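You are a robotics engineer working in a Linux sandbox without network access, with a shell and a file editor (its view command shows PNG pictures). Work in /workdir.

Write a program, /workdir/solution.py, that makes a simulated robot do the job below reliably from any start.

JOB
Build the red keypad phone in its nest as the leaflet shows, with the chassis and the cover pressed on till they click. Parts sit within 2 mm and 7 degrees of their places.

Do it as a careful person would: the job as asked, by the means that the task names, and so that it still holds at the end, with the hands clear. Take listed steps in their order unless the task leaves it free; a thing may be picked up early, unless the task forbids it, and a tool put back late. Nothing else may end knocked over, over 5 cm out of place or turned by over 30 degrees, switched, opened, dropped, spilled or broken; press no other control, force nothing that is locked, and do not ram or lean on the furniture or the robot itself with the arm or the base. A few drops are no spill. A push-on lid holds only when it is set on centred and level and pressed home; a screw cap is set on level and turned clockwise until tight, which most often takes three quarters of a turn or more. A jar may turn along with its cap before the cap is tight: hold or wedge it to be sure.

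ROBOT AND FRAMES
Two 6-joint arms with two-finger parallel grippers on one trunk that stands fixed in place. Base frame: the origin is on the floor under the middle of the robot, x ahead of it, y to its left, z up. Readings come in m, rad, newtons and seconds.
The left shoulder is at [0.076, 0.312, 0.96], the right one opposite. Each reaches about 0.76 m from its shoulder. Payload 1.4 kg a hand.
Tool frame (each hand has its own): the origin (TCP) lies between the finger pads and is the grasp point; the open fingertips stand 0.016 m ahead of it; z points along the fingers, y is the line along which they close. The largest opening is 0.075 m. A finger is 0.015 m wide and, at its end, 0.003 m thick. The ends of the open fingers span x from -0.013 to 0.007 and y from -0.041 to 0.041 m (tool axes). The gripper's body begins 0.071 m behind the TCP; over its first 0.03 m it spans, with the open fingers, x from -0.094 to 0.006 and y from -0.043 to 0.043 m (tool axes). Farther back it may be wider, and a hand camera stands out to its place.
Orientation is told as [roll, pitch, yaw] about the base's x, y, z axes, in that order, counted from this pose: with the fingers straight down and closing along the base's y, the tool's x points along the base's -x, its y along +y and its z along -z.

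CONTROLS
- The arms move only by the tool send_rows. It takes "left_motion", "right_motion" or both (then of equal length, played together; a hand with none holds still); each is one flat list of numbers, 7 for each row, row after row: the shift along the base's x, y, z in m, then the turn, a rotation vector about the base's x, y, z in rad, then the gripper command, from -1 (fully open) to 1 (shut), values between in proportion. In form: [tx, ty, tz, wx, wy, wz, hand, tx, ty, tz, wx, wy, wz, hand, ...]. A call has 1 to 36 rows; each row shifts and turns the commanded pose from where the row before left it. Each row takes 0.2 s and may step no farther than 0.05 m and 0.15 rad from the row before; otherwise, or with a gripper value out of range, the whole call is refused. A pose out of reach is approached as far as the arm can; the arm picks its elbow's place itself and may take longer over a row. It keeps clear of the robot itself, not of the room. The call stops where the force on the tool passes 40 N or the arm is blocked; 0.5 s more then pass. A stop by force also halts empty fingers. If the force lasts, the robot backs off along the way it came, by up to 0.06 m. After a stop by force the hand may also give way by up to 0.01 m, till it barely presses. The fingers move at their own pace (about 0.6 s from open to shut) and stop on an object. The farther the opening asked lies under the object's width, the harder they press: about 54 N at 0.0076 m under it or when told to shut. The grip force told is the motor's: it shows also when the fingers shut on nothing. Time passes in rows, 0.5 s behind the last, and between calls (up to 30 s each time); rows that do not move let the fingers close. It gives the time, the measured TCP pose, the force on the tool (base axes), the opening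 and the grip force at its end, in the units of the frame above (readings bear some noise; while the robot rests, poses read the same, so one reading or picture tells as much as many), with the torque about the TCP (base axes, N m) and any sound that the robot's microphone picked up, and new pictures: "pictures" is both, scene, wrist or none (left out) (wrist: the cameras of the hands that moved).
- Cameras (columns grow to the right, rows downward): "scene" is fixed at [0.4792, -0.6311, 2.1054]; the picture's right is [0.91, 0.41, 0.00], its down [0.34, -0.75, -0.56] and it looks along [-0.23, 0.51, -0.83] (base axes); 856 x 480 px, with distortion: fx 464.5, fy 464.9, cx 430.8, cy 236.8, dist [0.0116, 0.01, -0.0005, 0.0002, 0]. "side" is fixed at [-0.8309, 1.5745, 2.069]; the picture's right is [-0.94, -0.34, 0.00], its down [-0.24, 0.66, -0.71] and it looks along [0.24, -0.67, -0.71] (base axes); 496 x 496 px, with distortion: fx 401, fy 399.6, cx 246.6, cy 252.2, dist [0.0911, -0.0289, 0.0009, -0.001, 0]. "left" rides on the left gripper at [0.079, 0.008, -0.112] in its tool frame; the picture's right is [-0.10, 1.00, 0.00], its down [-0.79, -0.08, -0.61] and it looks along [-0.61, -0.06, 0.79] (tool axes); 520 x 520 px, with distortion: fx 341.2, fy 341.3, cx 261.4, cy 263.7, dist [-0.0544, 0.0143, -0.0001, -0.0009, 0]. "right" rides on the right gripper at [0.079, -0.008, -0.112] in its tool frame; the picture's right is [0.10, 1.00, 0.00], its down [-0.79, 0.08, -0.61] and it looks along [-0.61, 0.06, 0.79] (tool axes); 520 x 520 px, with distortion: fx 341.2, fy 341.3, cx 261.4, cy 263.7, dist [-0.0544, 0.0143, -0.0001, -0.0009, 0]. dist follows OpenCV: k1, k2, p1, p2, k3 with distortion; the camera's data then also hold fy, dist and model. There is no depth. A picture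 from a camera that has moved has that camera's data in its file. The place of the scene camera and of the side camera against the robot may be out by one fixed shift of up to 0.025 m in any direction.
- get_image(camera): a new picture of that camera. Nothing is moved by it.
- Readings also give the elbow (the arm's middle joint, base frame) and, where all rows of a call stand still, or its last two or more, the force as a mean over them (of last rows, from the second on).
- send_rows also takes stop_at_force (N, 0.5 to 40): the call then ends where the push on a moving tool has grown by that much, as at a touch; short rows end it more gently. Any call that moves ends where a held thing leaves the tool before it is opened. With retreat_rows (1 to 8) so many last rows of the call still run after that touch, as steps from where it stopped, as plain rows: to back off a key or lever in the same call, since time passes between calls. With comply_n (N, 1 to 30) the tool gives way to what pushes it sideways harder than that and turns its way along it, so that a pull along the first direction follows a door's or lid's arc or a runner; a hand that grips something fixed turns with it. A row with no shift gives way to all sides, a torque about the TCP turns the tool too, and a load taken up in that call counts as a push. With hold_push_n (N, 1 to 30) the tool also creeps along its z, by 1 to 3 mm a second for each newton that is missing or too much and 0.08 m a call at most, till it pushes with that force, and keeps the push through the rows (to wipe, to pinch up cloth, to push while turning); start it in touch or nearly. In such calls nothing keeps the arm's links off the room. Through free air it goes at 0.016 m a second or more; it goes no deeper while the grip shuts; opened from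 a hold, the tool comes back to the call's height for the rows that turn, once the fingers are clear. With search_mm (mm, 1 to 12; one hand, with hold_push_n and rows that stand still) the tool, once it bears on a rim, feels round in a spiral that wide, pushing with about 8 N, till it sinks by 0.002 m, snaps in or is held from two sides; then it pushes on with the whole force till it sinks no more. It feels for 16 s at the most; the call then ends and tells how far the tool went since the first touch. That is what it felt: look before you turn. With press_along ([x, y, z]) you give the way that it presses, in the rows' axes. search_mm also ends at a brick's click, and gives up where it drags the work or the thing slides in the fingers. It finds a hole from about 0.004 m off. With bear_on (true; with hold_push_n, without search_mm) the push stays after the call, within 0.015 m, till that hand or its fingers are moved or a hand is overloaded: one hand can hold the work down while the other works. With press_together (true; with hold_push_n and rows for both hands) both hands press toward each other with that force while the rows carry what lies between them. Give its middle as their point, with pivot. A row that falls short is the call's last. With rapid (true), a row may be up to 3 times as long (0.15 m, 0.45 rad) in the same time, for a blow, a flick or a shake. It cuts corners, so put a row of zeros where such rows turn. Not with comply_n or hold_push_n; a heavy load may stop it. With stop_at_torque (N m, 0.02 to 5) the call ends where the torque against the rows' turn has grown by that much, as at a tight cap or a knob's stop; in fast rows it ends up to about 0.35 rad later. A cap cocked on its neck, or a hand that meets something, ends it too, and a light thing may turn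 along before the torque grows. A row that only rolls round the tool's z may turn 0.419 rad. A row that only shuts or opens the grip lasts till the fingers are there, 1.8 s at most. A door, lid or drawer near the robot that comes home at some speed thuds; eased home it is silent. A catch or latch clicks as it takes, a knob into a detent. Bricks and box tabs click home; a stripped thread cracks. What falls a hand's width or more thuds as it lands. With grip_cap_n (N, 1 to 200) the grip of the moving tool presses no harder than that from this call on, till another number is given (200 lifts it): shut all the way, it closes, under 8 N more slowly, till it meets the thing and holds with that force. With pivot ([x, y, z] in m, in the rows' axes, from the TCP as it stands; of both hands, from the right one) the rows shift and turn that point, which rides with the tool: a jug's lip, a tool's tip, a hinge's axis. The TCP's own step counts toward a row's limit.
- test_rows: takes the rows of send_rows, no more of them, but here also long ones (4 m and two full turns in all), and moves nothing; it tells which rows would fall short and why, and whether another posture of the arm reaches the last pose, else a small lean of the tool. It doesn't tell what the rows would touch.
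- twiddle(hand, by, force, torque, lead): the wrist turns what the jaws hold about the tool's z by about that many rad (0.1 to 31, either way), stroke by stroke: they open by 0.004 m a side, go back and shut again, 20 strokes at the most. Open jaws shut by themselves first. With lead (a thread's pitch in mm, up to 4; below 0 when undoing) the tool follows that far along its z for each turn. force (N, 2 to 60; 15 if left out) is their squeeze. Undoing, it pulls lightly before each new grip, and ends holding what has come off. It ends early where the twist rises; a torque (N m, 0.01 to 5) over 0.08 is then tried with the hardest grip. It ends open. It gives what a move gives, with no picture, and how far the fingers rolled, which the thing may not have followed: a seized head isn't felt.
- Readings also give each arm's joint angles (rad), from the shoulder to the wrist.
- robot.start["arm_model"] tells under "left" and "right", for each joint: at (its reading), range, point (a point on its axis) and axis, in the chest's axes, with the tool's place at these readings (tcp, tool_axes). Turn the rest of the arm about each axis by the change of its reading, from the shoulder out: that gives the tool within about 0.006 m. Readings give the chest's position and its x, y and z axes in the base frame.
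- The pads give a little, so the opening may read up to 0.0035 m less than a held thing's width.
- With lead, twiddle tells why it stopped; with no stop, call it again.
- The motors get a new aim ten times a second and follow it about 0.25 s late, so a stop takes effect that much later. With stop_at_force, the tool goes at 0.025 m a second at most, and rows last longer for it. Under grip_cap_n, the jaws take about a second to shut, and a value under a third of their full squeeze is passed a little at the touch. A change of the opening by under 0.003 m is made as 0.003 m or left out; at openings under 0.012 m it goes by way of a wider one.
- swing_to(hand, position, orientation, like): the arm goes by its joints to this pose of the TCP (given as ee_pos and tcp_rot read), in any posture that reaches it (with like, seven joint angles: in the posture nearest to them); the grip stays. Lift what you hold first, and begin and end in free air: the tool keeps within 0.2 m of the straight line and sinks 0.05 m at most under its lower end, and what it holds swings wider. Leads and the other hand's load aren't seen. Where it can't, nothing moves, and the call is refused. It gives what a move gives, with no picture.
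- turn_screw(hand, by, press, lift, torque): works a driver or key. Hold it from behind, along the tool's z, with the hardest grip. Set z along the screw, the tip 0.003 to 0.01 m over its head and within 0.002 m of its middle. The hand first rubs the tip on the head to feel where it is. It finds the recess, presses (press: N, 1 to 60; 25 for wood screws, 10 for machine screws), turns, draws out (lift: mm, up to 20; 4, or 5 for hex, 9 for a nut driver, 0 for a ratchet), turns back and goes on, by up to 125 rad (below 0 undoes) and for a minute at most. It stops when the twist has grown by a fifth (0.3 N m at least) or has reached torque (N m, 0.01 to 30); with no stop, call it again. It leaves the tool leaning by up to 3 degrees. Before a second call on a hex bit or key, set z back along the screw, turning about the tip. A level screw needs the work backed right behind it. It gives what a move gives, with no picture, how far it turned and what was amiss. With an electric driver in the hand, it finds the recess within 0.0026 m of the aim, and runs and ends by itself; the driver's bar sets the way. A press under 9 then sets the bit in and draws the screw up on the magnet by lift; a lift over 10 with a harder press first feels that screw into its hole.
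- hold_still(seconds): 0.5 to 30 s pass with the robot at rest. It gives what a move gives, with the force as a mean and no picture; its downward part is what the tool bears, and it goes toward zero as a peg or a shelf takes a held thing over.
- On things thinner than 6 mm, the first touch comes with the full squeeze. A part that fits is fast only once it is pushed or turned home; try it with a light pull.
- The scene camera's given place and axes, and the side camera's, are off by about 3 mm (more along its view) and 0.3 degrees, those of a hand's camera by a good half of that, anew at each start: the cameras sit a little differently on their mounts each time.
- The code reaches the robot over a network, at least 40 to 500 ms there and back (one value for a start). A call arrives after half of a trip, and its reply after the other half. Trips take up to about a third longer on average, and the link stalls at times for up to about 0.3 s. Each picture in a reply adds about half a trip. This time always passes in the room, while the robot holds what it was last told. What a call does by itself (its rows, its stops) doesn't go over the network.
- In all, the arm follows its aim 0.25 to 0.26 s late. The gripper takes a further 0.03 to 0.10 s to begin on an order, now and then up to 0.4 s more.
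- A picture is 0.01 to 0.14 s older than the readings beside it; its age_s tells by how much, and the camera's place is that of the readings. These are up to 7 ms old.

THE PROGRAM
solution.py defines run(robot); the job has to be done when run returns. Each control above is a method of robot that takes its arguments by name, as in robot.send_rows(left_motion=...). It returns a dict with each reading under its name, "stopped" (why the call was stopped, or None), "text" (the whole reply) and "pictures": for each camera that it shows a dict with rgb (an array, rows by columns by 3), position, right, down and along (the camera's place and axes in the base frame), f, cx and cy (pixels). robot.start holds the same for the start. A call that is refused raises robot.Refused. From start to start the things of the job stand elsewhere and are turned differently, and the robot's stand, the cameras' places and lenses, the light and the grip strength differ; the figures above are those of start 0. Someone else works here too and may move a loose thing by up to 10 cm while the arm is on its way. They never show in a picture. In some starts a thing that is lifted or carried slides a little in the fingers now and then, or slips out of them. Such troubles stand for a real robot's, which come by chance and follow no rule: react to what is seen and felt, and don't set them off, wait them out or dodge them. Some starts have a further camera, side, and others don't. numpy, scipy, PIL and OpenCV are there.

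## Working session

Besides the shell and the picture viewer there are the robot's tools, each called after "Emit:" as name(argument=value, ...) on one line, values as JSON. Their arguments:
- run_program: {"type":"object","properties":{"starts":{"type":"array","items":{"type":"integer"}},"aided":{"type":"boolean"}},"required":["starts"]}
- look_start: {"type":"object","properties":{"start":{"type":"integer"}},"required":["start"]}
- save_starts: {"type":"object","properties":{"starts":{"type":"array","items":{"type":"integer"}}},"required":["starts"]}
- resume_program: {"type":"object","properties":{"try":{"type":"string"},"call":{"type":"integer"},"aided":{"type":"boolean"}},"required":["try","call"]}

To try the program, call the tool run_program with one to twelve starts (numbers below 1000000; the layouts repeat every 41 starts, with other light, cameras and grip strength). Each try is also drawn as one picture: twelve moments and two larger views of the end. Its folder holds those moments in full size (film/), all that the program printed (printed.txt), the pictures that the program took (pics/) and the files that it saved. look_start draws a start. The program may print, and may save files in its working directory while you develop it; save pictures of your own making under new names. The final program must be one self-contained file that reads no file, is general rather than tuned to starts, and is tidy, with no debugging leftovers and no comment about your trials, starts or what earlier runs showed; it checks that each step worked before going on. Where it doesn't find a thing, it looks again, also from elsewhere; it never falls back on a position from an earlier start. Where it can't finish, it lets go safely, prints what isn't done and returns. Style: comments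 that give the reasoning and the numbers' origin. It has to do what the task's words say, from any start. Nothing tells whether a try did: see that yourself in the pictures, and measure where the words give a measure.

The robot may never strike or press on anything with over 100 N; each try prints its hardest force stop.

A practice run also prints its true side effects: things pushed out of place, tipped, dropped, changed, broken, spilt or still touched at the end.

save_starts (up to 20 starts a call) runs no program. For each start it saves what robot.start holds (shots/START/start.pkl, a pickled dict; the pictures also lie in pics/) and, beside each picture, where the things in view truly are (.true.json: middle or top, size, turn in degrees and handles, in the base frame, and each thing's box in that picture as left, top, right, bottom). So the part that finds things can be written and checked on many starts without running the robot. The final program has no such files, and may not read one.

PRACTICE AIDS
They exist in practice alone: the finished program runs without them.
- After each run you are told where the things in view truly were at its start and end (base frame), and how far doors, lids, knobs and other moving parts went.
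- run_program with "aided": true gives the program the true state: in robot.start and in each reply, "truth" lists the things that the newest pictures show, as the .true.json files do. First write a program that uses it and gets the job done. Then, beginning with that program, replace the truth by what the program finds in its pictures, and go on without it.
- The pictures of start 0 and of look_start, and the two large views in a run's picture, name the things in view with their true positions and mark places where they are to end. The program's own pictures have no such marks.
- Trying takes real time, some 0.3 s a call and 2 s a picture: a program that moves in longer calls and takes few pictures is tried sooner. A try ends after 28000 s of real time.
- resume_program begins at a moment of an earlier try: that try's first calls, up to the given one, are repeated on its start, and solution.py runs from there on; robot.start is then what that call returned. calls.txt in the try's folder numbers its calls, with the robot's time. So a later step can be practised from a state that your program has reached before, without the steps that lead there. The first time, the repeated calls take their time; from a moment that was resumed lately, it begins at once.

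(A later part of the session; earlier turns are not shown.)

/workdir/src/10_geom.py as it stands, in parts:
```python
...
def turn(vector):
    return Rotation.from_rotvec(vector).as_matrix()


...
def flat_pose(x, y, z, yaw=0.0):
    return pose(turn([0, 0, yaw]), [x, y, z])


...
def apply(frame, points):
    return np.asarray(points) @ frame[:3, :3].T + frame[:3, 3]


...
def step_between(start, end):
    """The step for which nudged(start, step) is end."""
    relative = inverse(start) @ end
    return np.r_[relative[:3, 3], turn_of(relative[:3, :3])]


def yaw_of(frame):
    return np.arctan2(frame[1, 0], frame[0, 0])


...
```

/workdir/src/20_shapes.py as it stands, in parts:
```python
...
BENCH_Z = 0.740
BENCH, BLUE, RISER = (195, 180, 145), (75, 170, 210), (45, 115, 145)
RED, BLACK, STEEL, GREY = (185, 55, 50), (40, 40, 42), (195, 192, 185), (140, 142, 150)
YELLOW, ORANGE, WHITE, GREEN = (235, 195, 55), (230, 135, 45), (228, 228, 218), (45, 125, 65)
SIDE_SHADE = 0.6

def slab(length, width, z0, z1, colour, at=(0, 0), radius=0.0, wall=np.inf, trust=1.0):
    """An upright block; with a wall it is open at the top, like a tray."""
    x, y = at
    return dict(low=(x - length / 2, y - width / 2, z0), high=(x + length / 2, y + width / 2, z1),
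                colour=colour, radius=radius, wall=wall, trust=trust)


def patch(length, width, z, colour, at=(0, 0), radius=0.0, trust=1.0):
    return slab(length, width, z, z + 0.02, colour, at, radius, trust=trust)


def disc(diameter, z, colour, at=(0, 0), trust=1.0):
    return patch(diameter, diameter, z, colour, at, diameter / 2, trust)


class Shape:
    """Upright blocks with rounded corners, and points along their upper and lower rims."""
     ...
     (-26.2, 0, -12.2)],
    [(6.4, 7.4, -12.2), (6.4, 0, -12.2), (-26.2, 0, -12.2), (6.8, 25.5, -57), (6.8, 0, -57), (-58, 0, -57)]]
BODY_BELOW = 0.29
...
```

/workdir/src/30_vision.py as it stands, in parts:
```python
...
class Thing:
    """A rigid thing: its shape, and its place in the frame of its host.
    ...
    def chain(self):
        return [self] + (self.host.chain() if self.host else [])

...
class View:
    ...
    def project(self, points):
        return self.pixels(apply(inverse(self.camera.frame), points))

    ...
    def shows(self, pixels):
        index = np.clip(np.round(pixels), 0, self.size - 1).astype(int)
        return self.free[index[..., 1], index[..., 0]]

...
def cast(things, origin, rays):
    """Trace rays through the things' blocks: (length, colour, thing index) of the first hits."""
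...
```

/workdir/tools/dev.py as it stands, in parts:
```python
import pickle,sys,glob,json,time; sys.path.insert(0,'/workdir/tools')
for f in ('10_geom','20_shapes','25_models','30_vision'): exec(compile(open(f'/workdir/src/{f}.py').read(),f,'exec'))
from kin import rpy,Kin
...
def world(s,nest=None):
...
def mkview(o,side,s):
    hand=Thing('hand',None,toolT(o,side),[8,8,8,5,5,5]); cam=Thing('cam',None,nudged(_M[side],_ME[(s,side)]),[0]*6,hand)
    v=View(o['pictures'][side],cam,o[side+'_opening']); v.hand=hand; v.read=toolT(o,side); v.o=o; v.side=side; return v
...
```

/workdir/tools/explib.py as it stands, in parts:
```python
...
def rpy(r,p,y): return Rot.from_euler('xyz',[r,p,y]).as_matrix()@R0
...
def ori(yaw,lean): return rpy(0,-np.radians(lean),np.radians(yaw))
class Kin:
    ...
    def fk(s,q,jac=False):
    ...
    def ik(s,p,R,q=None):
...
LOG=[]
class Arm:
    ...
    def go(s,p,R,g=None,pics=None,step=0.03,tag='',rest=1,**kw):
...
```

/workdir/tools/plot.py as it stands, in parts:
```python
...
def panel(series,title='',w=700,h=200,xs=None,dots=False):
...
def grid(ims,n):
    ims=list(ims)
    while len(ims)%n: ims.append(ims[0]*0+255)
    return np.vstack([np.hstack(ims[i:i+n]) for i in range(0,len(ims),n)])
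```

View /workdir/view/p.png

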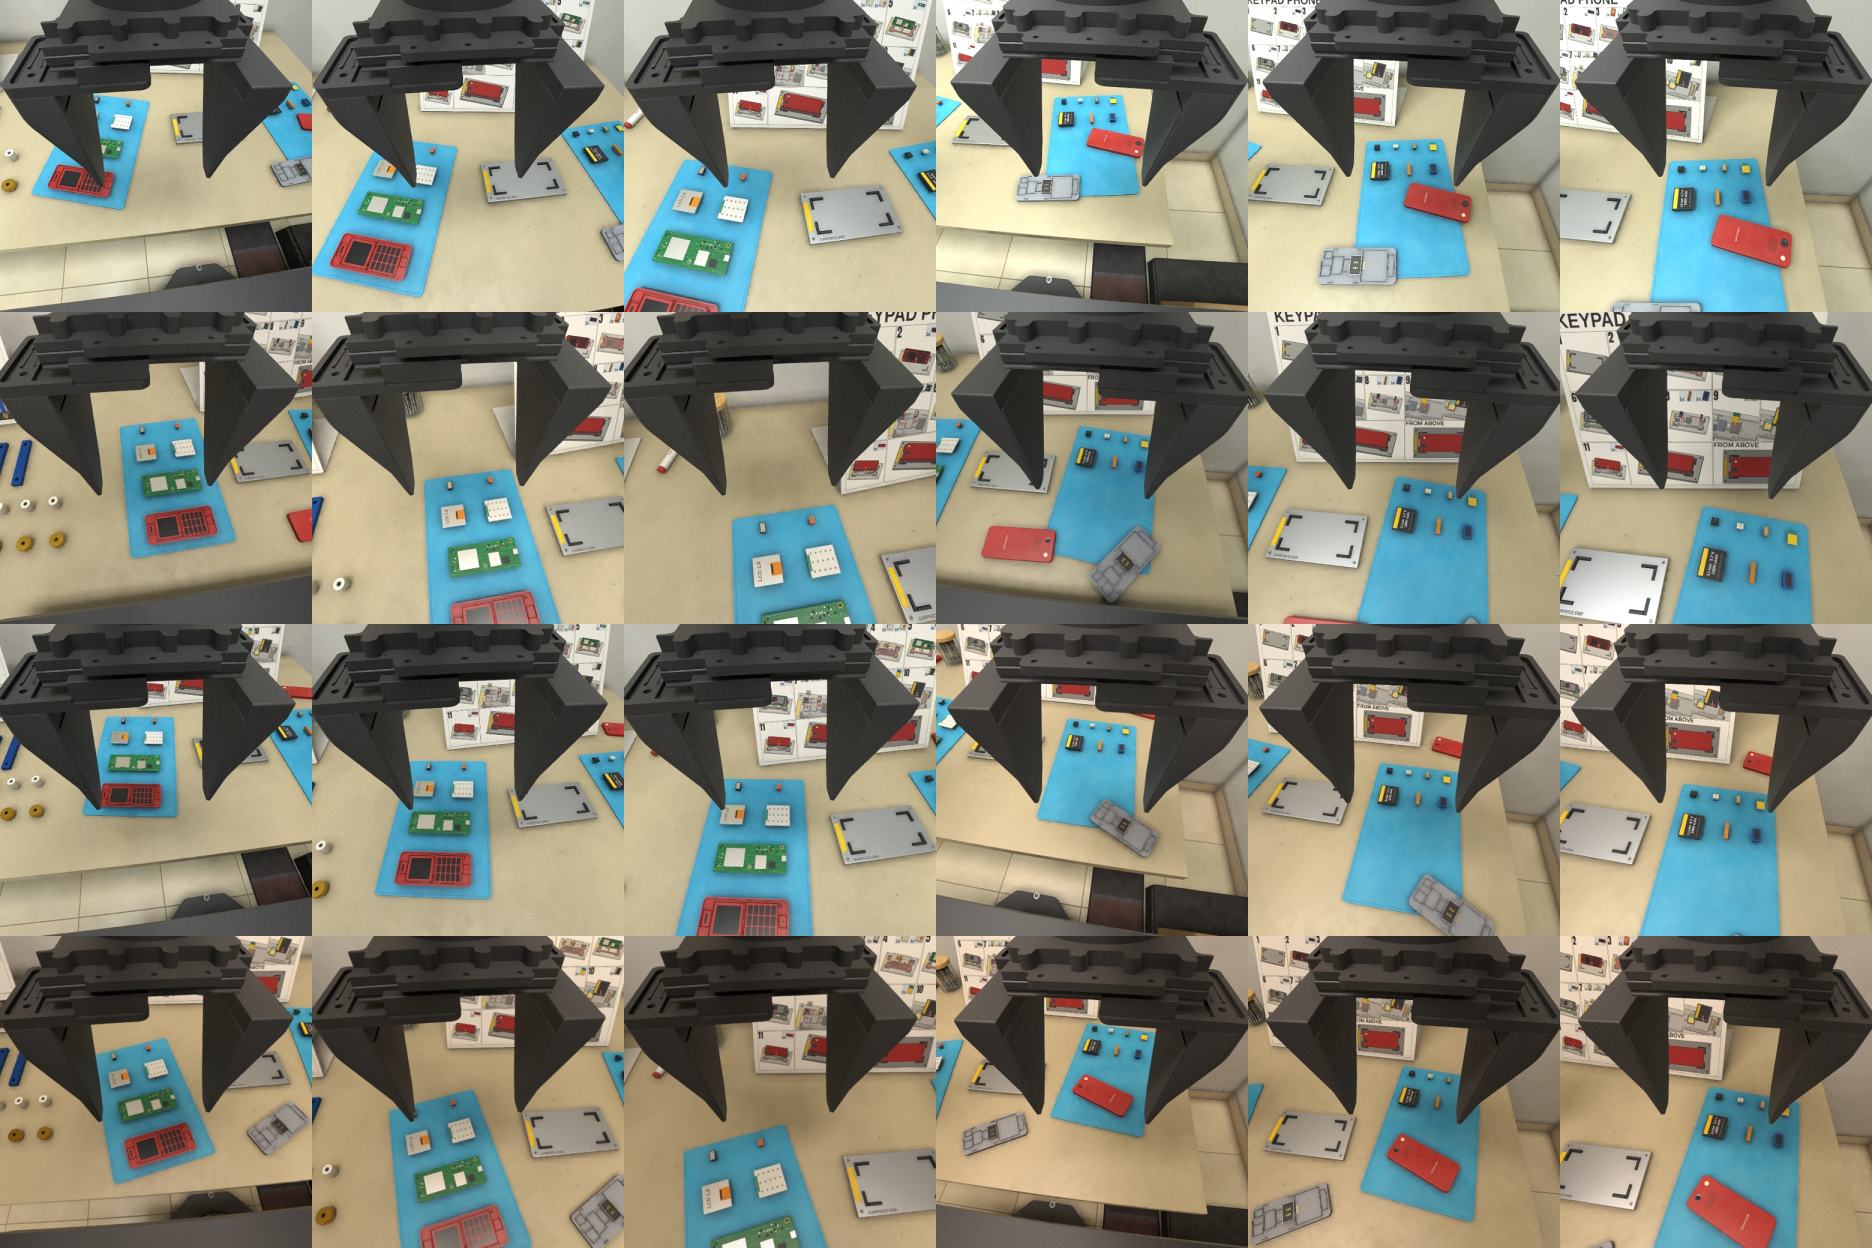

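```bash
cd /workdir; cat > src/25_models.py <<'EOF'


# The parts as measured in close pictures, in mm. A part's x runs from the earpiece end of the
# phone to its microphone end, and its origin is the middle of its underside.
SHAPES = {
    'left mat': Shape(slab(190, 300, 0, 3, BLUE, radius=8)),
    'right mat': Shape(slab(190, 300, 0, 3, BLUE, radius=8)),
    'nest': Shape(slab(164, 92, 0, 8.1, PLATE), patch(9, 52, 9.0, YELLOW, (-75.6, 0)),
                  *[slab(25, 5, 8.1, 11.4, BLACK, (x * 55.1, y * 30.1)) for x in (-1, 1) for y in (-1, 1)],
                  *[slab(4.9, 16.4, 8.1, 11.4, BLACK, (x * 65.25, y * 19.6)) for x in (-1, 1) for y in (-1, 1)]),
    'face shell': Shape(slab(124, 54, 0, 4.5, RED, radius=8, wall=1.5),
                        patch(34.9, 33.9, 2.3, SMOKE, (-23.35, 0), 1), patch(2.9, 11.9, 2.3, SMOKE, (-53.3, 0), 1.4),
                        *[patch(6.65, 11.8, 2.3, SMOKE, (7.5 + 8.19 * row, y), 1.2)
                          for row in range(5) for y in (-13, 0, 13)]),
    'earpiece': Shape(slab(10, 18, 0, 4.5, BLACK), patch(8, 15.5, 5.2, STEEL)),
    'microphone': Shape(slab(9, 13, 0, 5, ORANGE), disc(5.6, 5.5, STEEL)),
    'display': Shape(slab(42, 40, 0, 5.2, STEEL), patch(15.7, 18, 5.55, ORANGE, (13.3, 0)),
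                     patch(3, 14, 5.7, BLACK, (7, 0))),
    'keypad': Shape(slab(44, 42, 0, 4.6, WHITE), patch(3, 24, 5.3, GREEN, (-20, 0))),
    'main board': Shape(slab(116, 47, 0, 1.55, GREEN), patch(32, 30, 3.4, STEEL, (-26, 0)),
                        patch(18, 21, 3.35, STEEL, (17, -6.5)), patch(7.5, 8.5, 3.1, STEEL, (54, 0))),
    'chassis': Shape(slab(124, 54, 0, 7.1, GREY, radius=8), slab(17.6, 27.5, 7.1, 11, SLATE, (-2.8, 0)),
                     slab(17.7, 27.6, 11, 11.9, STEEL, (-2.8, 0), wall=0.9),
                     *[patch(1.7, 2.7, 11.5, GOLD, (x, y)) for x in (-5.4, -2.8, -0.2) for y in (-4, 4)],
                     *[patch(3.3, 2.1, 7.5, GOLD, (10.3, y)) for y in (-4, 0, 4)]),
    'vibration motor': Shape(slab(9, 16, 0, 4.1, BRASS), patch(5.2, 13, 4.6, PLATE, radius=1)),
    'torch lamp': Shape(slab(11, 9, 0, 5.45, WHITE), disc(4.4, 6, YELLOW)),
    'camera': Shape(slab(13, 13, 0, 5, BLACK)),
    'aerial': Shape(slab(7, 30, 0, 5.6, ORANGE)),
    'loudspeaker': Shape(slab(15, 24, 0, 5.4, NAVY), patch(10, 19, 5.9, SLATE, radius=3.5)),
    'test card': Shape(slab(15, 25, 0, 0.55, TEAL), patch(15, 16.8, 0.9, YELLOW, (0, -4.1))),
    'small battery': Shape(slab(38, 44, 0, 6, BLACK), patch(7.2, 40.3, 6.4, YELLOW, (-13.5, 0))),
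    'battery cover': Shape(slab(124, 54, 0, 8.1, RED, radius=8), disc(6.8, 9, WHITE, (-50.6, 15.55)),
                           disc(9, 9, SMOKE, (-50.65, -8.1))),
}

# Each mat is a kit tray: its parts lie on risers at these spots, 10 mm over the bench.
RISER_TOP = 10
KITS = {'left mat': {'face shell': (0, -108.2), 'main board': (0, -22.3), 'display': (-42, 55.8),
                     'keypad': (42, 55.8), 'earpiece': (-42, 121.7), 'microphone': (42, 121.8)},
        'right mat': {'small battery': (-56.2, 52), 'aerial': (6, 52), 'loudspeaker': (58.2, 52),
                      'camera': (-66.1, 120), 'torch lamp': (-22.1, 120.1), 'vibration motor': (22.1, 120.2),
                      'test card': (66.2, 120)}}
EOF
python3 - <<'EOF'
s=open('/workdir/src/20_shapes.py').read()
s=s.replace("""BENCH, BLUE, RISER = (195, 180, 145), (75, 170, 210), (45, 115, 145)
RED, BLACK, STEEL, GREY = (185, 55, 50), (40, 40, 42), (195, 192, 185), (140, 142, 150)
YELLOW, ORANGE, WHITE, GREEN = (235, 195, 55), (230, 135, 45), (228, 228, 218), (45, 125, 65)
""","""BENCH, BLUE, NAVY, TEAL = (195, 180, 145), (75, 170, 210), (55, 85, 165), (45, 120, 115)
RED, ORANGE, YELLOW, GREEN = (185, 55, 50), (230, 135, 45), (235, 195, 55), (45, 125, 65)
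WHITE, STEEL, PLATE, GREY = (228, 228, 218), (195, 192, 185), (165, 165, 165), (140, 142, 150)
SMOKE, SLATE, BLACK = (70, 65, 65), (60, 60, 60), (40, 40, 42)
GOLD, BRASS = (215, 170, 70), (140, 105, 35)
""")
s=s.replace("(6.8, 25.5, -57), (6.8, 0, -57), (-58, 0, -57)]]","(6.8, 25.5, -57), (6.8, 0, -57), (-58, 0, -57),\n     (-20, 27, -57)]]")
open('/workdir/src/20_shapes.py','w').write(s)
EOF
cat > src/35_find.py <<'EOF'


# ----------------------------------------------------------------- finding

def tints(rgb):
    """Colours as log ratios of red and blue to green, which shade leaves alone, and log brightness."""
    logs = np.log(np.asarray(rgb, np.float32) + 12)
    return np.stack([logs[..., 0] - logs[..., 1], logs[..., 2] - logs[..., 1], logs.mean(-1)], -1)


def colour_cast(views):
    """What a camera adds to the tints, judged by the bench, which fills most of a view from above."""
    seen = np.concatenate([tints(view.smooth[view.free][::7]) for view in views]) - tints(BENCH)
    cast_now = np.zeros(3)
    for width in (0.25, 0.15, 0.08):
        cast_now = np.median(seen[np.abs(seen - cast_now)[:, :2].max(1) < width], 0)
    return cast_now


def unlikeness(seen, colour):
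    """0 for the same colour, 1 for another one. Glare pales strong colours, shadows darken all."""
    wanted = tints(colour)
    off = seen - wanted
    spread = 0.09 + 0.3 * np.hypot(*wanted[:2])
    return 1 - np.exp(-0.5 * ((off[..., :2] ** 2).sum(-1) / spread ** 2 + (off[..., 2] / 0.55) ** 2))


def sightings(view, group, grounds, area, cell, count=3):
    """Likely places (score, frame) of group[0], with what it carries, in the area (x0, x1, y0, y1).

    The picture is laid flat on the level of the thing's top, and the thing's colours as seen
    from above are slid over it at every turn. A cell counts as far as it looks more like the
    thing than like the grounds; a band round the thing counts against it if it looks alike too.
    """
    thing = group[0]
    frame, size = thing.frame, thing.shape.size
    radius = np.hypot(*size[:2]) / 2 + 3 * cell
    half = int(radius / cell)
    xs, ys = (np.arange(low - half * cell, high + half * cell, cell) for low, high in (area[:2], area[2:]))
    level = frame[2, 3] + thing.shape.high[0, 2]
    pixels = view.project(np.stack(np.broadcast_arrays(xs[:, None], ys, level), -1))
    seen, shown = tints(view.colours(pixels)) - view.cast, view.shows(pixels)
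    ground = np.min([unlikeness(seen, colour) for colour in grounds], 0)

    steps = np.arange(-2 * half, 2 * half + 1) * cell / 2
    spots = apply(frame, np.stack(np.broadcast_arrays(steps[:, None], steps, size[2]), -1).reshape(-1, 3))
    above = frame[:3, 3] + [0, 0, 50]
    _, colours, owner = cast(group, above, spots - above)
    covered = (owner >= 0).reshape(len(steps), -1).astype(np.float32)
    palette, which, amount = np.unique(colours[owner >= 0], axis=0, return_inverse=True, return_counts=True)
    layers = []
    for number, colour in enumerate(palette):
        gain = (ground - unlikeness(seen, colour)) * shown
        if amount[number] >= 8:
            stencil = np.zeros(len(owner), np.float32)
            stencil[np.nonzero(owner >= 0)[0][which.ravel() == number]] = 1
            # The small marks tell which way round the thing lies, so they count the more.
            layers.append((gain, stencil.reshape(covered.shape) * min(3, (amount.max() / amount[number]) ** 0.5)))
        if number == amount.argmax():
            layers.append((-np.maximum(gain, 0), cv2.dilate(covered, np.ones((9, 9))) - covered))

    turn_step = min(15 * DEG, 1.5 * cell / radius)
    yaws = np.linspace(-np.pi, np.pi, 2 * int(np.pi / turn_step), endpoint=False)
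    best, best_yaw = -np.inf, 0
    for yaw in yaws:
        warp = cv2.getRotationMatrix2D((2 * half, 2 * half), yaw / DEG, 1)
        score = sum(cv2.matchTemplate(gain.astype(np.float32), cv2.blur(cv2.warpAffine(stencil, warp, covered.shape),
                                                                        (3, 3))[::2, ::2], cv2.TM_CCORR)
                    for gain, stencil in layers) / covered.sum() * 4
        best, best_yaw = np.maximum(best, score), np.where(score > best, yaw, best_yaw)
    found = []
    rows, columns = np.indices(best.shape)
    while len(found) < count and best.max() > 0.1:
        row, column = np.unravel_index(best.argmax(), best.shape)
        found.append((best.max(), flat_pose(xs[row + half], ys[column + half], frame[2, 3], best_yaw[row, column])))
        best[np.hypot(rows - row, columns - column) * cell < size[:2].min() / 2 + cell] = 0
    return found
EOF
sed -i "s/'30_vision')/'30_vision','35_find')/" tools/dev.py
cat > tools/d1.py <<'EOF'
from dev import *
def fresh():
    W={}
    for m in KITS:
        W[m]=Thing(m,SHAPES[m],flat_pose(0,0,BENCH_Z),[0]*6)
        for n,at in KITS[m].items(): W[n]=Thing(n,SHAPES[n],flat_pose(at[0]*MM,at[1]*MM,10*MM),[0]*6,W[m])
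    for n in('chassis','battery cover','nest'): W[n]=Thing(n,SHAPES[n],flat_pose(0,0,BENCH_Z),[0]*6)
    return W
for r in sorted(glob.glob('runs/009*'))[:int(sys.argv[1])]:
    s=int(r.split('start')[1]); l=pickle.load(open(r+'/log.pkl','rb')); TW=world(s); W=fresh()
    V={side:[mkview(o,side,s) for o in l] for side in('left','right')}
    for side in V:
        c=colour_cast(V[side]); print(s,side,c)
        for v in V[side]: v.cast=c
    for n,gr,cell in(('left mat',[BENCH],5),('right mat',[BENCH],5),('nest',[BENCH,BLUE],4),('chassis',[BENCH,BLUE],3),('battery cover',[BENCH,BLUE],3)):
        t0=time.time(); out=[]
        for side in V:
            if 'mat' in n and side not in n: continue
            for k,v in enumerate(V[side][:2]):
                for sc,F in sightings(v,[t for t in W.values() if W[n] in t.chain()],[np.array(g) for g in gr],(0.12,0.76,-0.5,0.5),cell*MM,2):
                    d=step_between(TW[n].frame,F) if n in TW else np.r_[F[:3,3],0,0,yaw_of(F)]
                    out.append((sc,f'{side[0]}{k} {sc:.2f} ({d[0]*1000:.0f},{d[1]*1000:.0f},{d[5]/DEG:.0f})'))
        print(f'  {n:14s}{time.time()-t0:.1f}s',' | '.join(o[1] for o in sorted(out,reverse=True)[:5]))
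EOF
python3 tools/d1.py 12
```

```text
0 left [-0.03  0.01  0.09]
0 right [-0.04  0.    0.09]Traceback (most recent call last):
  File "/workdir/tools/d1.py", line 20, in <module>
    for sc,F in sightings(v,[t for t in W.values() if W[n] in t.chain()],[np.array(g) for g in gr],(0.12,0.76,-0.5,0.5),cell*MM,2):
                ~~~~~~~~~^^^^^^^^^^^^^^^^^^^^^^^^^^^^^^^^^^^^^^^^^^^^^^^^^^^^^^^^^^^^^^^^^^^^^^^^^^^^^^^^^^^^^^^^^^^^^^^^^^^^^^^^^
  File "35_find", line 67, in sightings
  File "35_find", line 67, in <genexpr>
cv2.error: OpenCV(4.12.0) /io/opencv/modules/imgproc/src/templmatch.cpp:1168: error: (-215:Assertion failed) (depth == CV_8U || depth == CV_32F) && type == _templ.type() && _img.dims() <= 2 in function 'matchTemplate'
```

```bash
cd /workdir; sed -i 's/stencil.reshape(covered.shape) \* min(3, (amount.max() \/ amount\[number\]) \*\* 0.5)/stencil.reshape(covered.shape) * min(3, float(amount.max() \/ amount[number]) ** 0.5)/' src/35_find.py; python3 tools/d1.py 12
```

```text
0 left [-0.03  0.01  0.09]
0 right [-0.04  0.    0.09]
  left mat      3.4s l1 0.75 (-11,-1,2) | l0 0.61 (-11,-1,0) | l1 0.28 (470,153,23) | l0 0.21 (-14,118,-177)
  right mat     4.1s r1 0.62 (6,-14,1) | r0 0.58 (6,-19,1) | r0 0.33 (1,82,3) | r1 0.22 (11,-115,1)
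  nest          2.1s l1 0.39 (488,68,-88) | r1 0.22 (464,40,-88) | l0 0.19 (484,68,-92) | l0 0.14 (132,64,82)
  chassis       4.4s r1 0.45 (10,-13,0) | r0 0.41 (9,-19,3) | l0 0.40 (-13,4,-180) | l0 0.36 (-183,-186,177) | r0 0.20 (-80,-213,-3)
  battery cover 3.3s r1 0.78 (-11,10,5) | r0 0.77 (-11,19,5) | r0 0.54 (-40,15,5) | r1 0.45 (254,-206,174) | l1 0.42 (565,232,-2)
1 left [ 0.03 -0.08  0.02]
1 right [ 0.03 -0.06  0.15]
  left mat      3.4s l1 0.74 (2,20,5) | l0 0.54 (3,15,2) | l1 0.31 (477,191,2) | l0 0.26 (486,197,-7)
  right mat     4.3s r1 0.62 (-5,7,0) | r0 0.52 (-6,2,0) | r1 0.35 (-3,-96,0) | r0 0.27 (-8,106,0)
  nest          2.1s l1 0.45 (460,100,-88) | l0 0.25 (464,100,-88) | l0 0.19 (152,56,75) | r1 0.18 (432,116,-88) | r0 0.14 (120,-80,-69)
  chassis       4.0s l0 0.49 (0,22,3) | l1 0.48 (-1,25,3) | l0 0.37 (181,-53,-147) | r0 0.23 (270,-12,37) | r0 0.20 (293,7,37)
  battery cover 3.2s l0 0.73 (-12,-39,-170) | l0 0.58 (-42,-40,10) | l1 0.57 (-6,-35,6) | r1 0.55 (4,-0,3) | r1 0.55 (81,-332,-167)
10 left [-0.01 -0.01  0.02]
10 right [ 0.03 -0.02 -0.04]
  left mat      3.4s l1 0.78 (-11,7,-2) | l0 0.62 (-7,13,-2) | l1 0.34 (403,100,7) | l0 0.27 (397,104,-168)
  right mat     4.0s r1 0.78 (9,5,-3) | r0 0.66 (15,0,-3) | r0 0.41 (21,101,-3) | r1 0.29 (8,-95,180)
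  nest          2.1s l1 0.34 (488,72,-92) | r1 0.31 (496,48,-95) | r0 0.21 (124,-56,-92) | r0 0.18 (132,-108,-75) | l0 0.16 (484,64,-92)
  chassis       3.9s r1 0.49 (7,-12,-4) | l1 0.49 (14,10,-4) | r0 0.48 (-3,-14,176) | r0 0.37 (-212,75,-133) | l0 0.37 (-151,150,47)
  battery cover 3.2s r0 0.76 (2,-11,-3) | r1 0.74 (0,-5,-3) | r0 0.46 (34,-16,170) | l1 0.37 (-375,408,119) | l0 0.34 (-373,406,-61)
12 left [ 0.   -0.01 -0.03]
12 right [-0.01 -0.02 -0.12]
  left mat      3.3s l0 0.81 (2,14,4) | l1 0.70 (7,14,1) | l1 0.23 (10,-86,4) | l0 0.11 (108,92,138)
  right mat     4.2s r0 0.71 (-2,2,2) | r1 0.68 (-2,7,0) | r1 0.39 (-0,-93,-180) | r0 0.31 (1,-98,-178)
  nest          2.0s r1 0.51 (384,-40,-88) | l1 0.43 (400,-48,-88) | l0 0.39 (400,-48,-88) | r0 0.30 (380,-36,-92) | l0 0.15 (124,56,92)
  chassis       3.9s r0 0.63 (1,1,1) | r0 0.38 (-222,107,-46) | l0 0.38 (-284,188,134) | l0 0.36 (-304,211,134) | r1 0.18 (-58,278,134)
  battery cover 3.2s r1 0.62 (-190,-395,-174) | r1 0.54 (8,-402,170) | r0 0.48 (1,1,-0) | l0 0.41 (257,-50,180) | l1 0.37 (-74,-423,-177)
2 left [0.01 0.   0.04]
2 right [0.01 0.   0.  ]
  left mat      3.3s l0 0.86 (4,2,-4) | l1 0.71 (-6,1,-4) | l1 0.22 (-7,-99,-2) | l0 0.17 (383,-25,-4)
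  right mat     4.0s r0 0.60 (0,-22,-2) | r1 0.56 (-0,-17,0) | r1 0.30 (2,-117,-178) | r0 0.22 (-69,50,50)
  nest          2.0s l1 0.45 (376,16,-92) | r1 0.40 (372,16,-92) | l0 0.34 (368,8,-95) | r0 0.32 (368,12,-92) | r1 0.18 (372,68,-92)
  chassis       3.9s r0 0.48 (-6,-16,-2) | l0 0.25 (-192,-99,171) | l0 0.22 (-162,-103,171) | l1 0.18 (-115,127,171) | l1 0.16 (-108,159,168)
  battery cover 3.1s r0 0.70 (-43,20,-179) | r1 0.63 (74,183,-121) | l1 0.61 (55,129,-114) | r0 0.50 (-12,19,178) | r1 0.49 (58,157,63)
3 left [-0.03 -0.04  0.06]
3 right [-0.05  0.01 -0.27]
  left mat      3.3s l0 0.75 (6,7,1) | l1 0.60 (7,12,1) | l1 0.20 (6,-88,-1) | l0 0.18 (6,-93,-1)
  right mat     4.0s r0 0.69 (1,-16,0) | r1 0.56 (5,-10,0) | r0 0.32 (6,-118,-177) | r1 0.27 (9,-112,-177)
  nest          2.0s l1 0.49 (392,52,-92) | r0 0.35 (360,60,-88) | r1 0.32 (368,60,-92) | l0 0.27 (392,48,-92) | l0 0.15 (428,12,-180)
  chassis       3.9s r0 0.52 (5,-15,-0) | l0 0.35 (-273,-149,-167) | l0 0.33 (-302,-156,-167) | r1 0.21 (-320,75,-7) | l1 0.19 (-317,85,-163)
  battery cover 3.1s l0 0.79 (-8,6,-2) | r1 0.57 (-436,-15,117) | r0 0.56 (18,6,2) | l0 0.49 (25,6,-178) | l1 0.39 (-530,57,165)
33 left [-0.01 -0.    0.  ]
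33 right [ 0.03 -0.03 -0.04]
  left mat      3.3s l1 0.75 (-1,-3,1) | l0 0.73 (0,-8,1) | l0 0.28 (-0,103,179) | l1 0.14 (448,35,10)
  right mat     4.0s r1 0.73 (-3,-9,-2) | r0 0.72 (-3,-9,-2) | r0 0.43 (2,91,-2) | r1 0.38 (-8,-109,178)
  nest          2.0s l1 0.39 (480,8,-88) | r1 0.31 (488,20,-95) | r0 0.15 (120,-80,-72) | l0 0.11 (120,72,79) | r0 0.10 (124,-160,72)
  chassis       3.9s r0 0.52 (-1,-15,-5) | r1 0.46 (-5,-14,-2) | l0 0.30 (-210,-320,-151) | r0 0.28 (-120,-278,25) | l0 0.27 (-183,-306,-151)
  battery cover 3.3s r1 0.59 (-195,1,15) | r1 0.45 (9,-29,171) | l1 0.45 (-467,-434,-175) | l0 0.42 (-470,-438,8) | l1 0.32 (-12,-6,-172)
5 left [-0.    0.02 -0.08]
5 right [ 0.01  0.01 -0.11]
  left mat      3.9s l0 0.75 (-19,-13,-0) | l1 0.55 (-15,-12,-0) | l0 0.20 (369,133,22) | l1 0.17 (-15,-113,-0)
  right mat     4.0s r0 0.81 (-3,1,0) | r1 0.64 (2,6,0) | r1 0.37 (7,-94,-178) | r0 0.34 (2,-99,2)
  nest          2.1s r1 0.42 (380,8,-92) | l1 0.38 (380,32,-88) | r0 0.30 (376,12,-92) | l0 0.18 (376,36,-88) | r1 0.16 (380,60,-88)
  chassis       3.9s l0 0.49 (10,29,2) | r0 0.42 (-5,0,-178) | r0 0.36 (-115,41,-110) | l0 0.34 (-78,133,70) | l1 0.23 (131,26,70)
  battery cover 3.2s r1 0.80 (-2,-1,-0) | r1 0.63 (-84,-232,-82) | l1 0.56 (-66,-228,-78) | l1 0.45 (-61,-259,98) | l0 0.36 (422,-526,-89)
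6 left [ 0.04 -0.03 -0.08]
6 right [-0.03 -0.   -0.14]
  left mat      3.3s l0 0.83 (-3,-1,1) | l1 0.62 (2,-1,1) | l1 0.21 (2,-102,1) | l0 0.14 (-3,-101,-1)
  right mat     4.0s r0 0.69 (-14,1,-5) | r1 0.50 (-19,2,-5) | r0 0.40 (-21,-98,-2) | r1 0.20 (-21,-98,180)
  nest          2.1s r1 0.45 (396,-72,-95) | l0 0.39 (388,-88,-88) | l1 0.26 (388,-92,-92) | r0 0.21 (396,-72,-95) | r0 0.19 (120,-64,-92)
  chassis       4.0s r0 0.58 (2,-24,-4) | r0 0.42 (-13,-375,64) | l0 0.34 (-46,-465,-112) | l0 0.32 (-59,-493,-112) | r1 0.18 (-3,-28,-7)
  battery cover 3.2s r1 0.61 (211,414,3) | r1 0.42 (242,415,-174) | r0 0.38 (-28,15,-4) | l0 0.38 (-208,64,-1) | l0 0.37 (-2,4,-177)
7 left [ 0.06 -0.07 -0.15]
7 right [ 0.07 -0.07 -0.15]
  left mat      3.5s l0 0.82 (23,10,-1) | l1 0.71 (18,11,-1) | l1 0.23 (17,-91,-1) | l0 0.12 (32,125,177)
  right mat     4.1s r0 0.63 (8,3,-1) | r1 0.63 (8,3,-1) | r0 0.43 (14,105,-1) | r1 0.24 (12,-97,1)
  nest          2.0s l1 0.51 (444,-12,-92) | r1 0.48 (436,-4,-92) | l0 0.24 (448,-32,-88) | r0 0.17 (120,-60,-88) | l0 0.17 (132,72,69)
  chassis       3.9s l0 0.61 (31,-8,-2) | r1 0.53 (11,-1,-2) | r0 0.50 (12,-5,2) | l1 0.46 (13,-2,178) | l0 0.41 (-123,-118,151)
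  battery cover 3.3s r1 0.78 (7,6,-0) | r0 0.78 (9,3,-0) | r1 0.59 (-255,241,13) | l0 0.40 (-331,-278,37) | r0 0.35 (41,5,3)
8 left [-0.02  0.03 -0.04]
8 right [-0.06  0.06 -0.04]
  left mat      3.4s l1 0.78 (20,10,0) | l0 0.66 (20,10,3) | l1 0.26 (22,-93,3) | l0 0.12 (67,102,111)
  right mat     4.1s r1 0.58 (-20,4,-6) | r0 0.57 (-14,-1,-6) | r1 0.32 (-24,-97,176) | r0 0.27 (-19,-101,-4)
  nest          2.2s r1 0.41 (400,-72,-95) | l0 0.34 (404,-116,-88) | l1 0.25 (404,-112,-88) | r0 0.24 (128,-56,-92) | r0 0.20 (124,-108,85)
  chassis       4.3s r0 0.47 (-125,24,-58) | r0 0.46 (-0,22,-3) | l0 0.41 (-189,108,126) | l0 0.38 (-205,133,126) | r1 0.14 (125,142,-61)
  battery cover 3.3s r0 0.73 (20,-3,-2) | r1 0.63 (121,-492,151) | l1 0.58 (23,-486,1) | l1 0.49 (-7,-494,22) | l0 0.45 (410,-162,-179)
9 left [-0.03  0.04  0.02]
9 right [-0.03  0.04 -0.02]
  left mat      3.6s l1 0.78 (-19,-9,7) | l0 0.69 (-34,-14,7) | l1 0.25 (-9,-109,7) | l0 0.17 (336,-39,7)
  right mat     4.4s r1 0.63 (7,-6,-2) | r0 0.62 (12,-11,-2) | r1 0.36 (2,-106,178) | r0 0.20 (-373,-6,171)
  nest          2.3s r1 0.43 (432,-52,-92) | l1 0.36 (436,-16,-85) | l0 0.16 (120,52,95) | l0 0.15 (428,12,-85) | r0 0.13 (428,-56,-92)
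  chassis       4.2s r0 0.57 (-10,5,-1) | l0 0.39 (259,279,29) | l0 0.36 (285,294,29) | r0 0.29 (163,243,-158) | r1 0.18 (-7,7,-5)
  battery cover 3.4s r1 0.61 (173,-391,49) | r1 0.59 (337,-281,-155) | r0 0.57 (-8,-5,-2) | l0 0.54 (27,20,8) | l1 0.47 (226,-342,-125)
```

```bash
cd /workdir; cat tools/explib.py > solution.py; cat >> solution.py <<'EOF'
def both(robot,arms,paths,tag,pics=None,**kw):
    for A,path in zip(arms,paths):
        rows=[]
        for q in path:
            p,R=A.K.fk(q); rows+=list(p-A.p)+list(Rot.from_matrix(R@A.R.T).as_rotvec())+[A.g]; A.p,A.R=p,R
        kw[A.side+'_motion']=[float(x) for x in rows]
    if pics: kw['pictures']=pics
    o=robot.send_rows(**kw); o['tag']=tag; o['qc']=[p[-1].copy() for p in paths]
    o['qr']=[A.K.ik(np.array(o[A.side+'_ee_pos']),rpy(*o[A.side+'_tcp_rot']),q)[0] for A,q in zip(arms,o['qc'])]
    LOG.append(o); return o
def run(robot):
    st=robot.start
    L=Arm(robot,'left'); R=Arm(robot,'right'); rng=np.random.default_rng(1)
    L.go([0.45,0.2,0.82],ori(-90,0)); R.go([0.5,-0.3,0.82],ori(0,20))
    arms=[L,R]; q0=[A.K.ik(A.p,A.R,A.q())[0] for A in arms]
    LOG.clear(); qs=[q.copy() for q in q0]
    def shifted(qs,d): return [A.K.ik(A.K.fk(q)[0]+d,A.K.fk(q)[1],q)[0] for A,q in zip(arms,qs)]
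    for name,d,n in (('tiny+',[3e-5,0,0],1),('tiny-',[-3e-5,0,0],1),('y+',[0,2e-4,0],1),('y-',[0,-2e-4,0],1),('long',[0,3e-5,0],10)):
        for k in range(15):
            paths=[[],[]]
            for i in range(n):
                qs=shifted(qs,np.array(d)); paths[0].append(qs[0]); paths[1].append(qs[1])
            both(robot,arms,paths,name)
    band=np.array([3.5,9,5,4.5,4.5,4])*1e-3
    for mode in ('int','kick','kick3'):
        for trial in range(8):
            goal=shifted(q0,rng.normal(size=3)*0.004)
            qs=shifted(goal,np.array([0,0,0.012])); o=both(robot,arms,[[q]*2 for q in qs],'away')
            last=[np.zeros(6),np.zeros(6)]
            for it in range(10):
                new=[]
                for a in range(2):
                    e=goal[a]-o['qr'][a]
                    if mode=='int': new.append(qs[a]+e*0.9)
                    else:
                        want=np.tanh(e/0.002); 
                        if it==0: last[a]=-want*0
                        new.append(qs[a]+e*0.8+0.6*band*(want-last[a])*np.abs(want)); last[a]=last[a]+(want-last[a])*np.abs(want)
                n=3 if mode=='kick3' else 1
                o=both(robot,arms,[[q+(w-q)*(i+1)/n for i in range(n)]+[w]*(n>1) for q,w in zip(qs,new)],mode); o['goal']=goal; o['it']=it; qs=new
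    pickle.dump(LOG,open('log.pkl','wb'))
EOF
```

```text
(no output)
```

Emit:
run_program(starts=[7])

```text
start 7: the program ran to its end; ended at 440 s after 341 calls; force stops 0; side effects: none; picture: runs/010_start7/film.png
truly, at the start (base frame, m): face shell middle [0.28, 0.222, 0.755], turned -78.0 degrees; earpiece middle [0.496, 0.313, 0.752], turned -78.0 degrees; display middle [0.431, 0.299, 0.752], turned -78.0 degrees; keypad middle [0.449, 0.217, 0.752], turned -78.0 degrees; main board middle [0.364, 0.241, 0.751], turned -78.0 degrees; camera middle [0.606, -0.177, 0.753], turned -98.0 degrees; torch lamp middle [0.6, -0.221, 0.753], turned -98.0 degrees; loudspeaker middle [0.521, -0.291, 0.753], turned -98.0 degrees; vibration motor middle [0.594, -0.264, 0.753], turned -98.0 degrees; small battery middle [0.537, -0.178, 0.753], turned -98.0 degrees; aerial middle [0.528, -0.239, 0.753], turned -98.0 degrees; test card middle [0.587, -0.308, 0.75], turned -98.0 degrees; chassis middle [0.296, -0.01, 0.746], turned -63.0 degrees; battery cover middle [0.403, -0.215, 0.747], turned -115.0 degrees; blue parts mat middle [0.385, 0.246, 0.745], turned -78.0 degrees; thumb nut middle [0.319, 0.444, 0.747], turned -90.0 degrees
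truly, at the end (base frame, m): face shell middle [0.28, 0.222, 0.755], turned -78.0 degrees; earpiece middle [0.496, 0.313, 0.752], turned -78.0 degrees; display middle [0.431, 0.299, 0.752], turned -78.0 degrees; keypad middle [0.449, 0.217, 0.752], turned -78.0 degrees; main board middle [0.364, 0.241, 0.751], turned -78.0 degrees; camera middle [0.606, -0.177, 0.753], turned -98.0 degrees; torch lamp middle [0.6, -0.221, 0.753], turned -98.0 degrees; loudspeaker middle [0.521, -0.291, 0.753], turned -98.0 degrees; vibration motor middle [0.594, -0.264, 0.753], turned -98.0 degrees; small battery middle [0.537, -0.178, 0.753], turned -98.0 degrees; aerial middle [0.528, -0.239, 0.753], turned -98.0 degrees; test card middle [0.587, -0.308, 0.75], turned -98.0 degrees; chassis middle [0.296, -0.01, 0.746], turned -63.0 degrees; battery cover middle [0.403, -0.215, 0.747], turned -115.0 degrees; blue parts mat middle [0.478, -0.226, 0.745], turned -98.0 degrees; blue parts mat middle [0.385, 0.246, 0.745], turned -78.0 degrees
```

```bash
cd /workdir; cat > tools/c8.py <<'EOF'
from dev import *
from plot import *
st=pickle.load(open('shots/7/start.pkl','rb'))
l=pickle.load(open(sorted(glob.glob('runs/*_start7'))[-1]+'/log.pkl','rb'))
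ims=[]
for a,side in enumerate(('left','right')):
    K=Kin(st,side); v=l[:75]
    for j in range(6): ims.append(panel([[1000*(o['qc'][a][j]-v[0]['qc'][a][j]) for o in v],[1000*(o['qr'][a][j]-v[0]['qc'][a][j]) for o in v]],f'{side} j{j}',w=600,h=150))
    for mode in('int','kick','kick3'):
        E=np.array([K.fk(o['qr'][a])[0]-K.fk(o['goal'][a])[0] for o in l if o['tag']==mode]).reshape(8,10,3)*1000
        print(side,mode,'xy',np.sqrt((E[...,:2]**2).sum(2).mean(0)),'z',np.sqrt((E[...,2]**2).mean(0)))
    v=[o for o in l if o['tag'] in('int','away')][:44]
    for j in range(3): ims.append(panel([[1000*(o[k][a][j]-v[1]['qc'][a][j]) for o in v if k in o] for k in('qc','qr')],f'{side} j{j}',w=600,h=150))
cv2.imwrite('view/p.png',grid(ims,3))
EOF
python3 tools/c8.py
```

```text
left int xy [2.39 1.17 1.07 1.31 1.12 1.24 1.51 0.79 1.02 1.29] z [5.48 1.58 1.11 1.33 1.15 1.27 1.52 1.07 0.7  1.08]
left kick xy [2.15 1.23 1.07 0.85 0.95 1.3  1.49 1.25 0.96 1.05] z [4.4  1.46 0.83 0.96 0.59 0.97 0.96 1.11 0.68 0.57]
left kick3 xy [1.59 1.21 0.8  0.76 0.86 0.56 0.62 0.82 0.91 1.07] z [4.23 1.86 0.6  0.74 0.4  0.38 0.51 0.4  0.42 0.51]
right int xy [2.82 1.27 0.83 0.81 0.93 1.35 0.96 0.96 1.02 1.04] z [5.52 2.36 0.51 0.45 0.99 1.49 1.08 0.9  1.06 0.98]
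right kick xy [1.89 1.54 1.13 1.02 1.43 1.25 0.57 1.17 1.3  1.01] z [3.99 1.52 1.07 0.64 0.41 0.83 0.74 0.89 0.64 0.79]
right kick3 xy [2.5  1.78 0.9  0.81 0.53 1.01 1.37 0.59 0.87 1.26] z [4.22 2.12 1.18 1.01 0.52 0.41 1.1  0.87 0.8  1.14]
```

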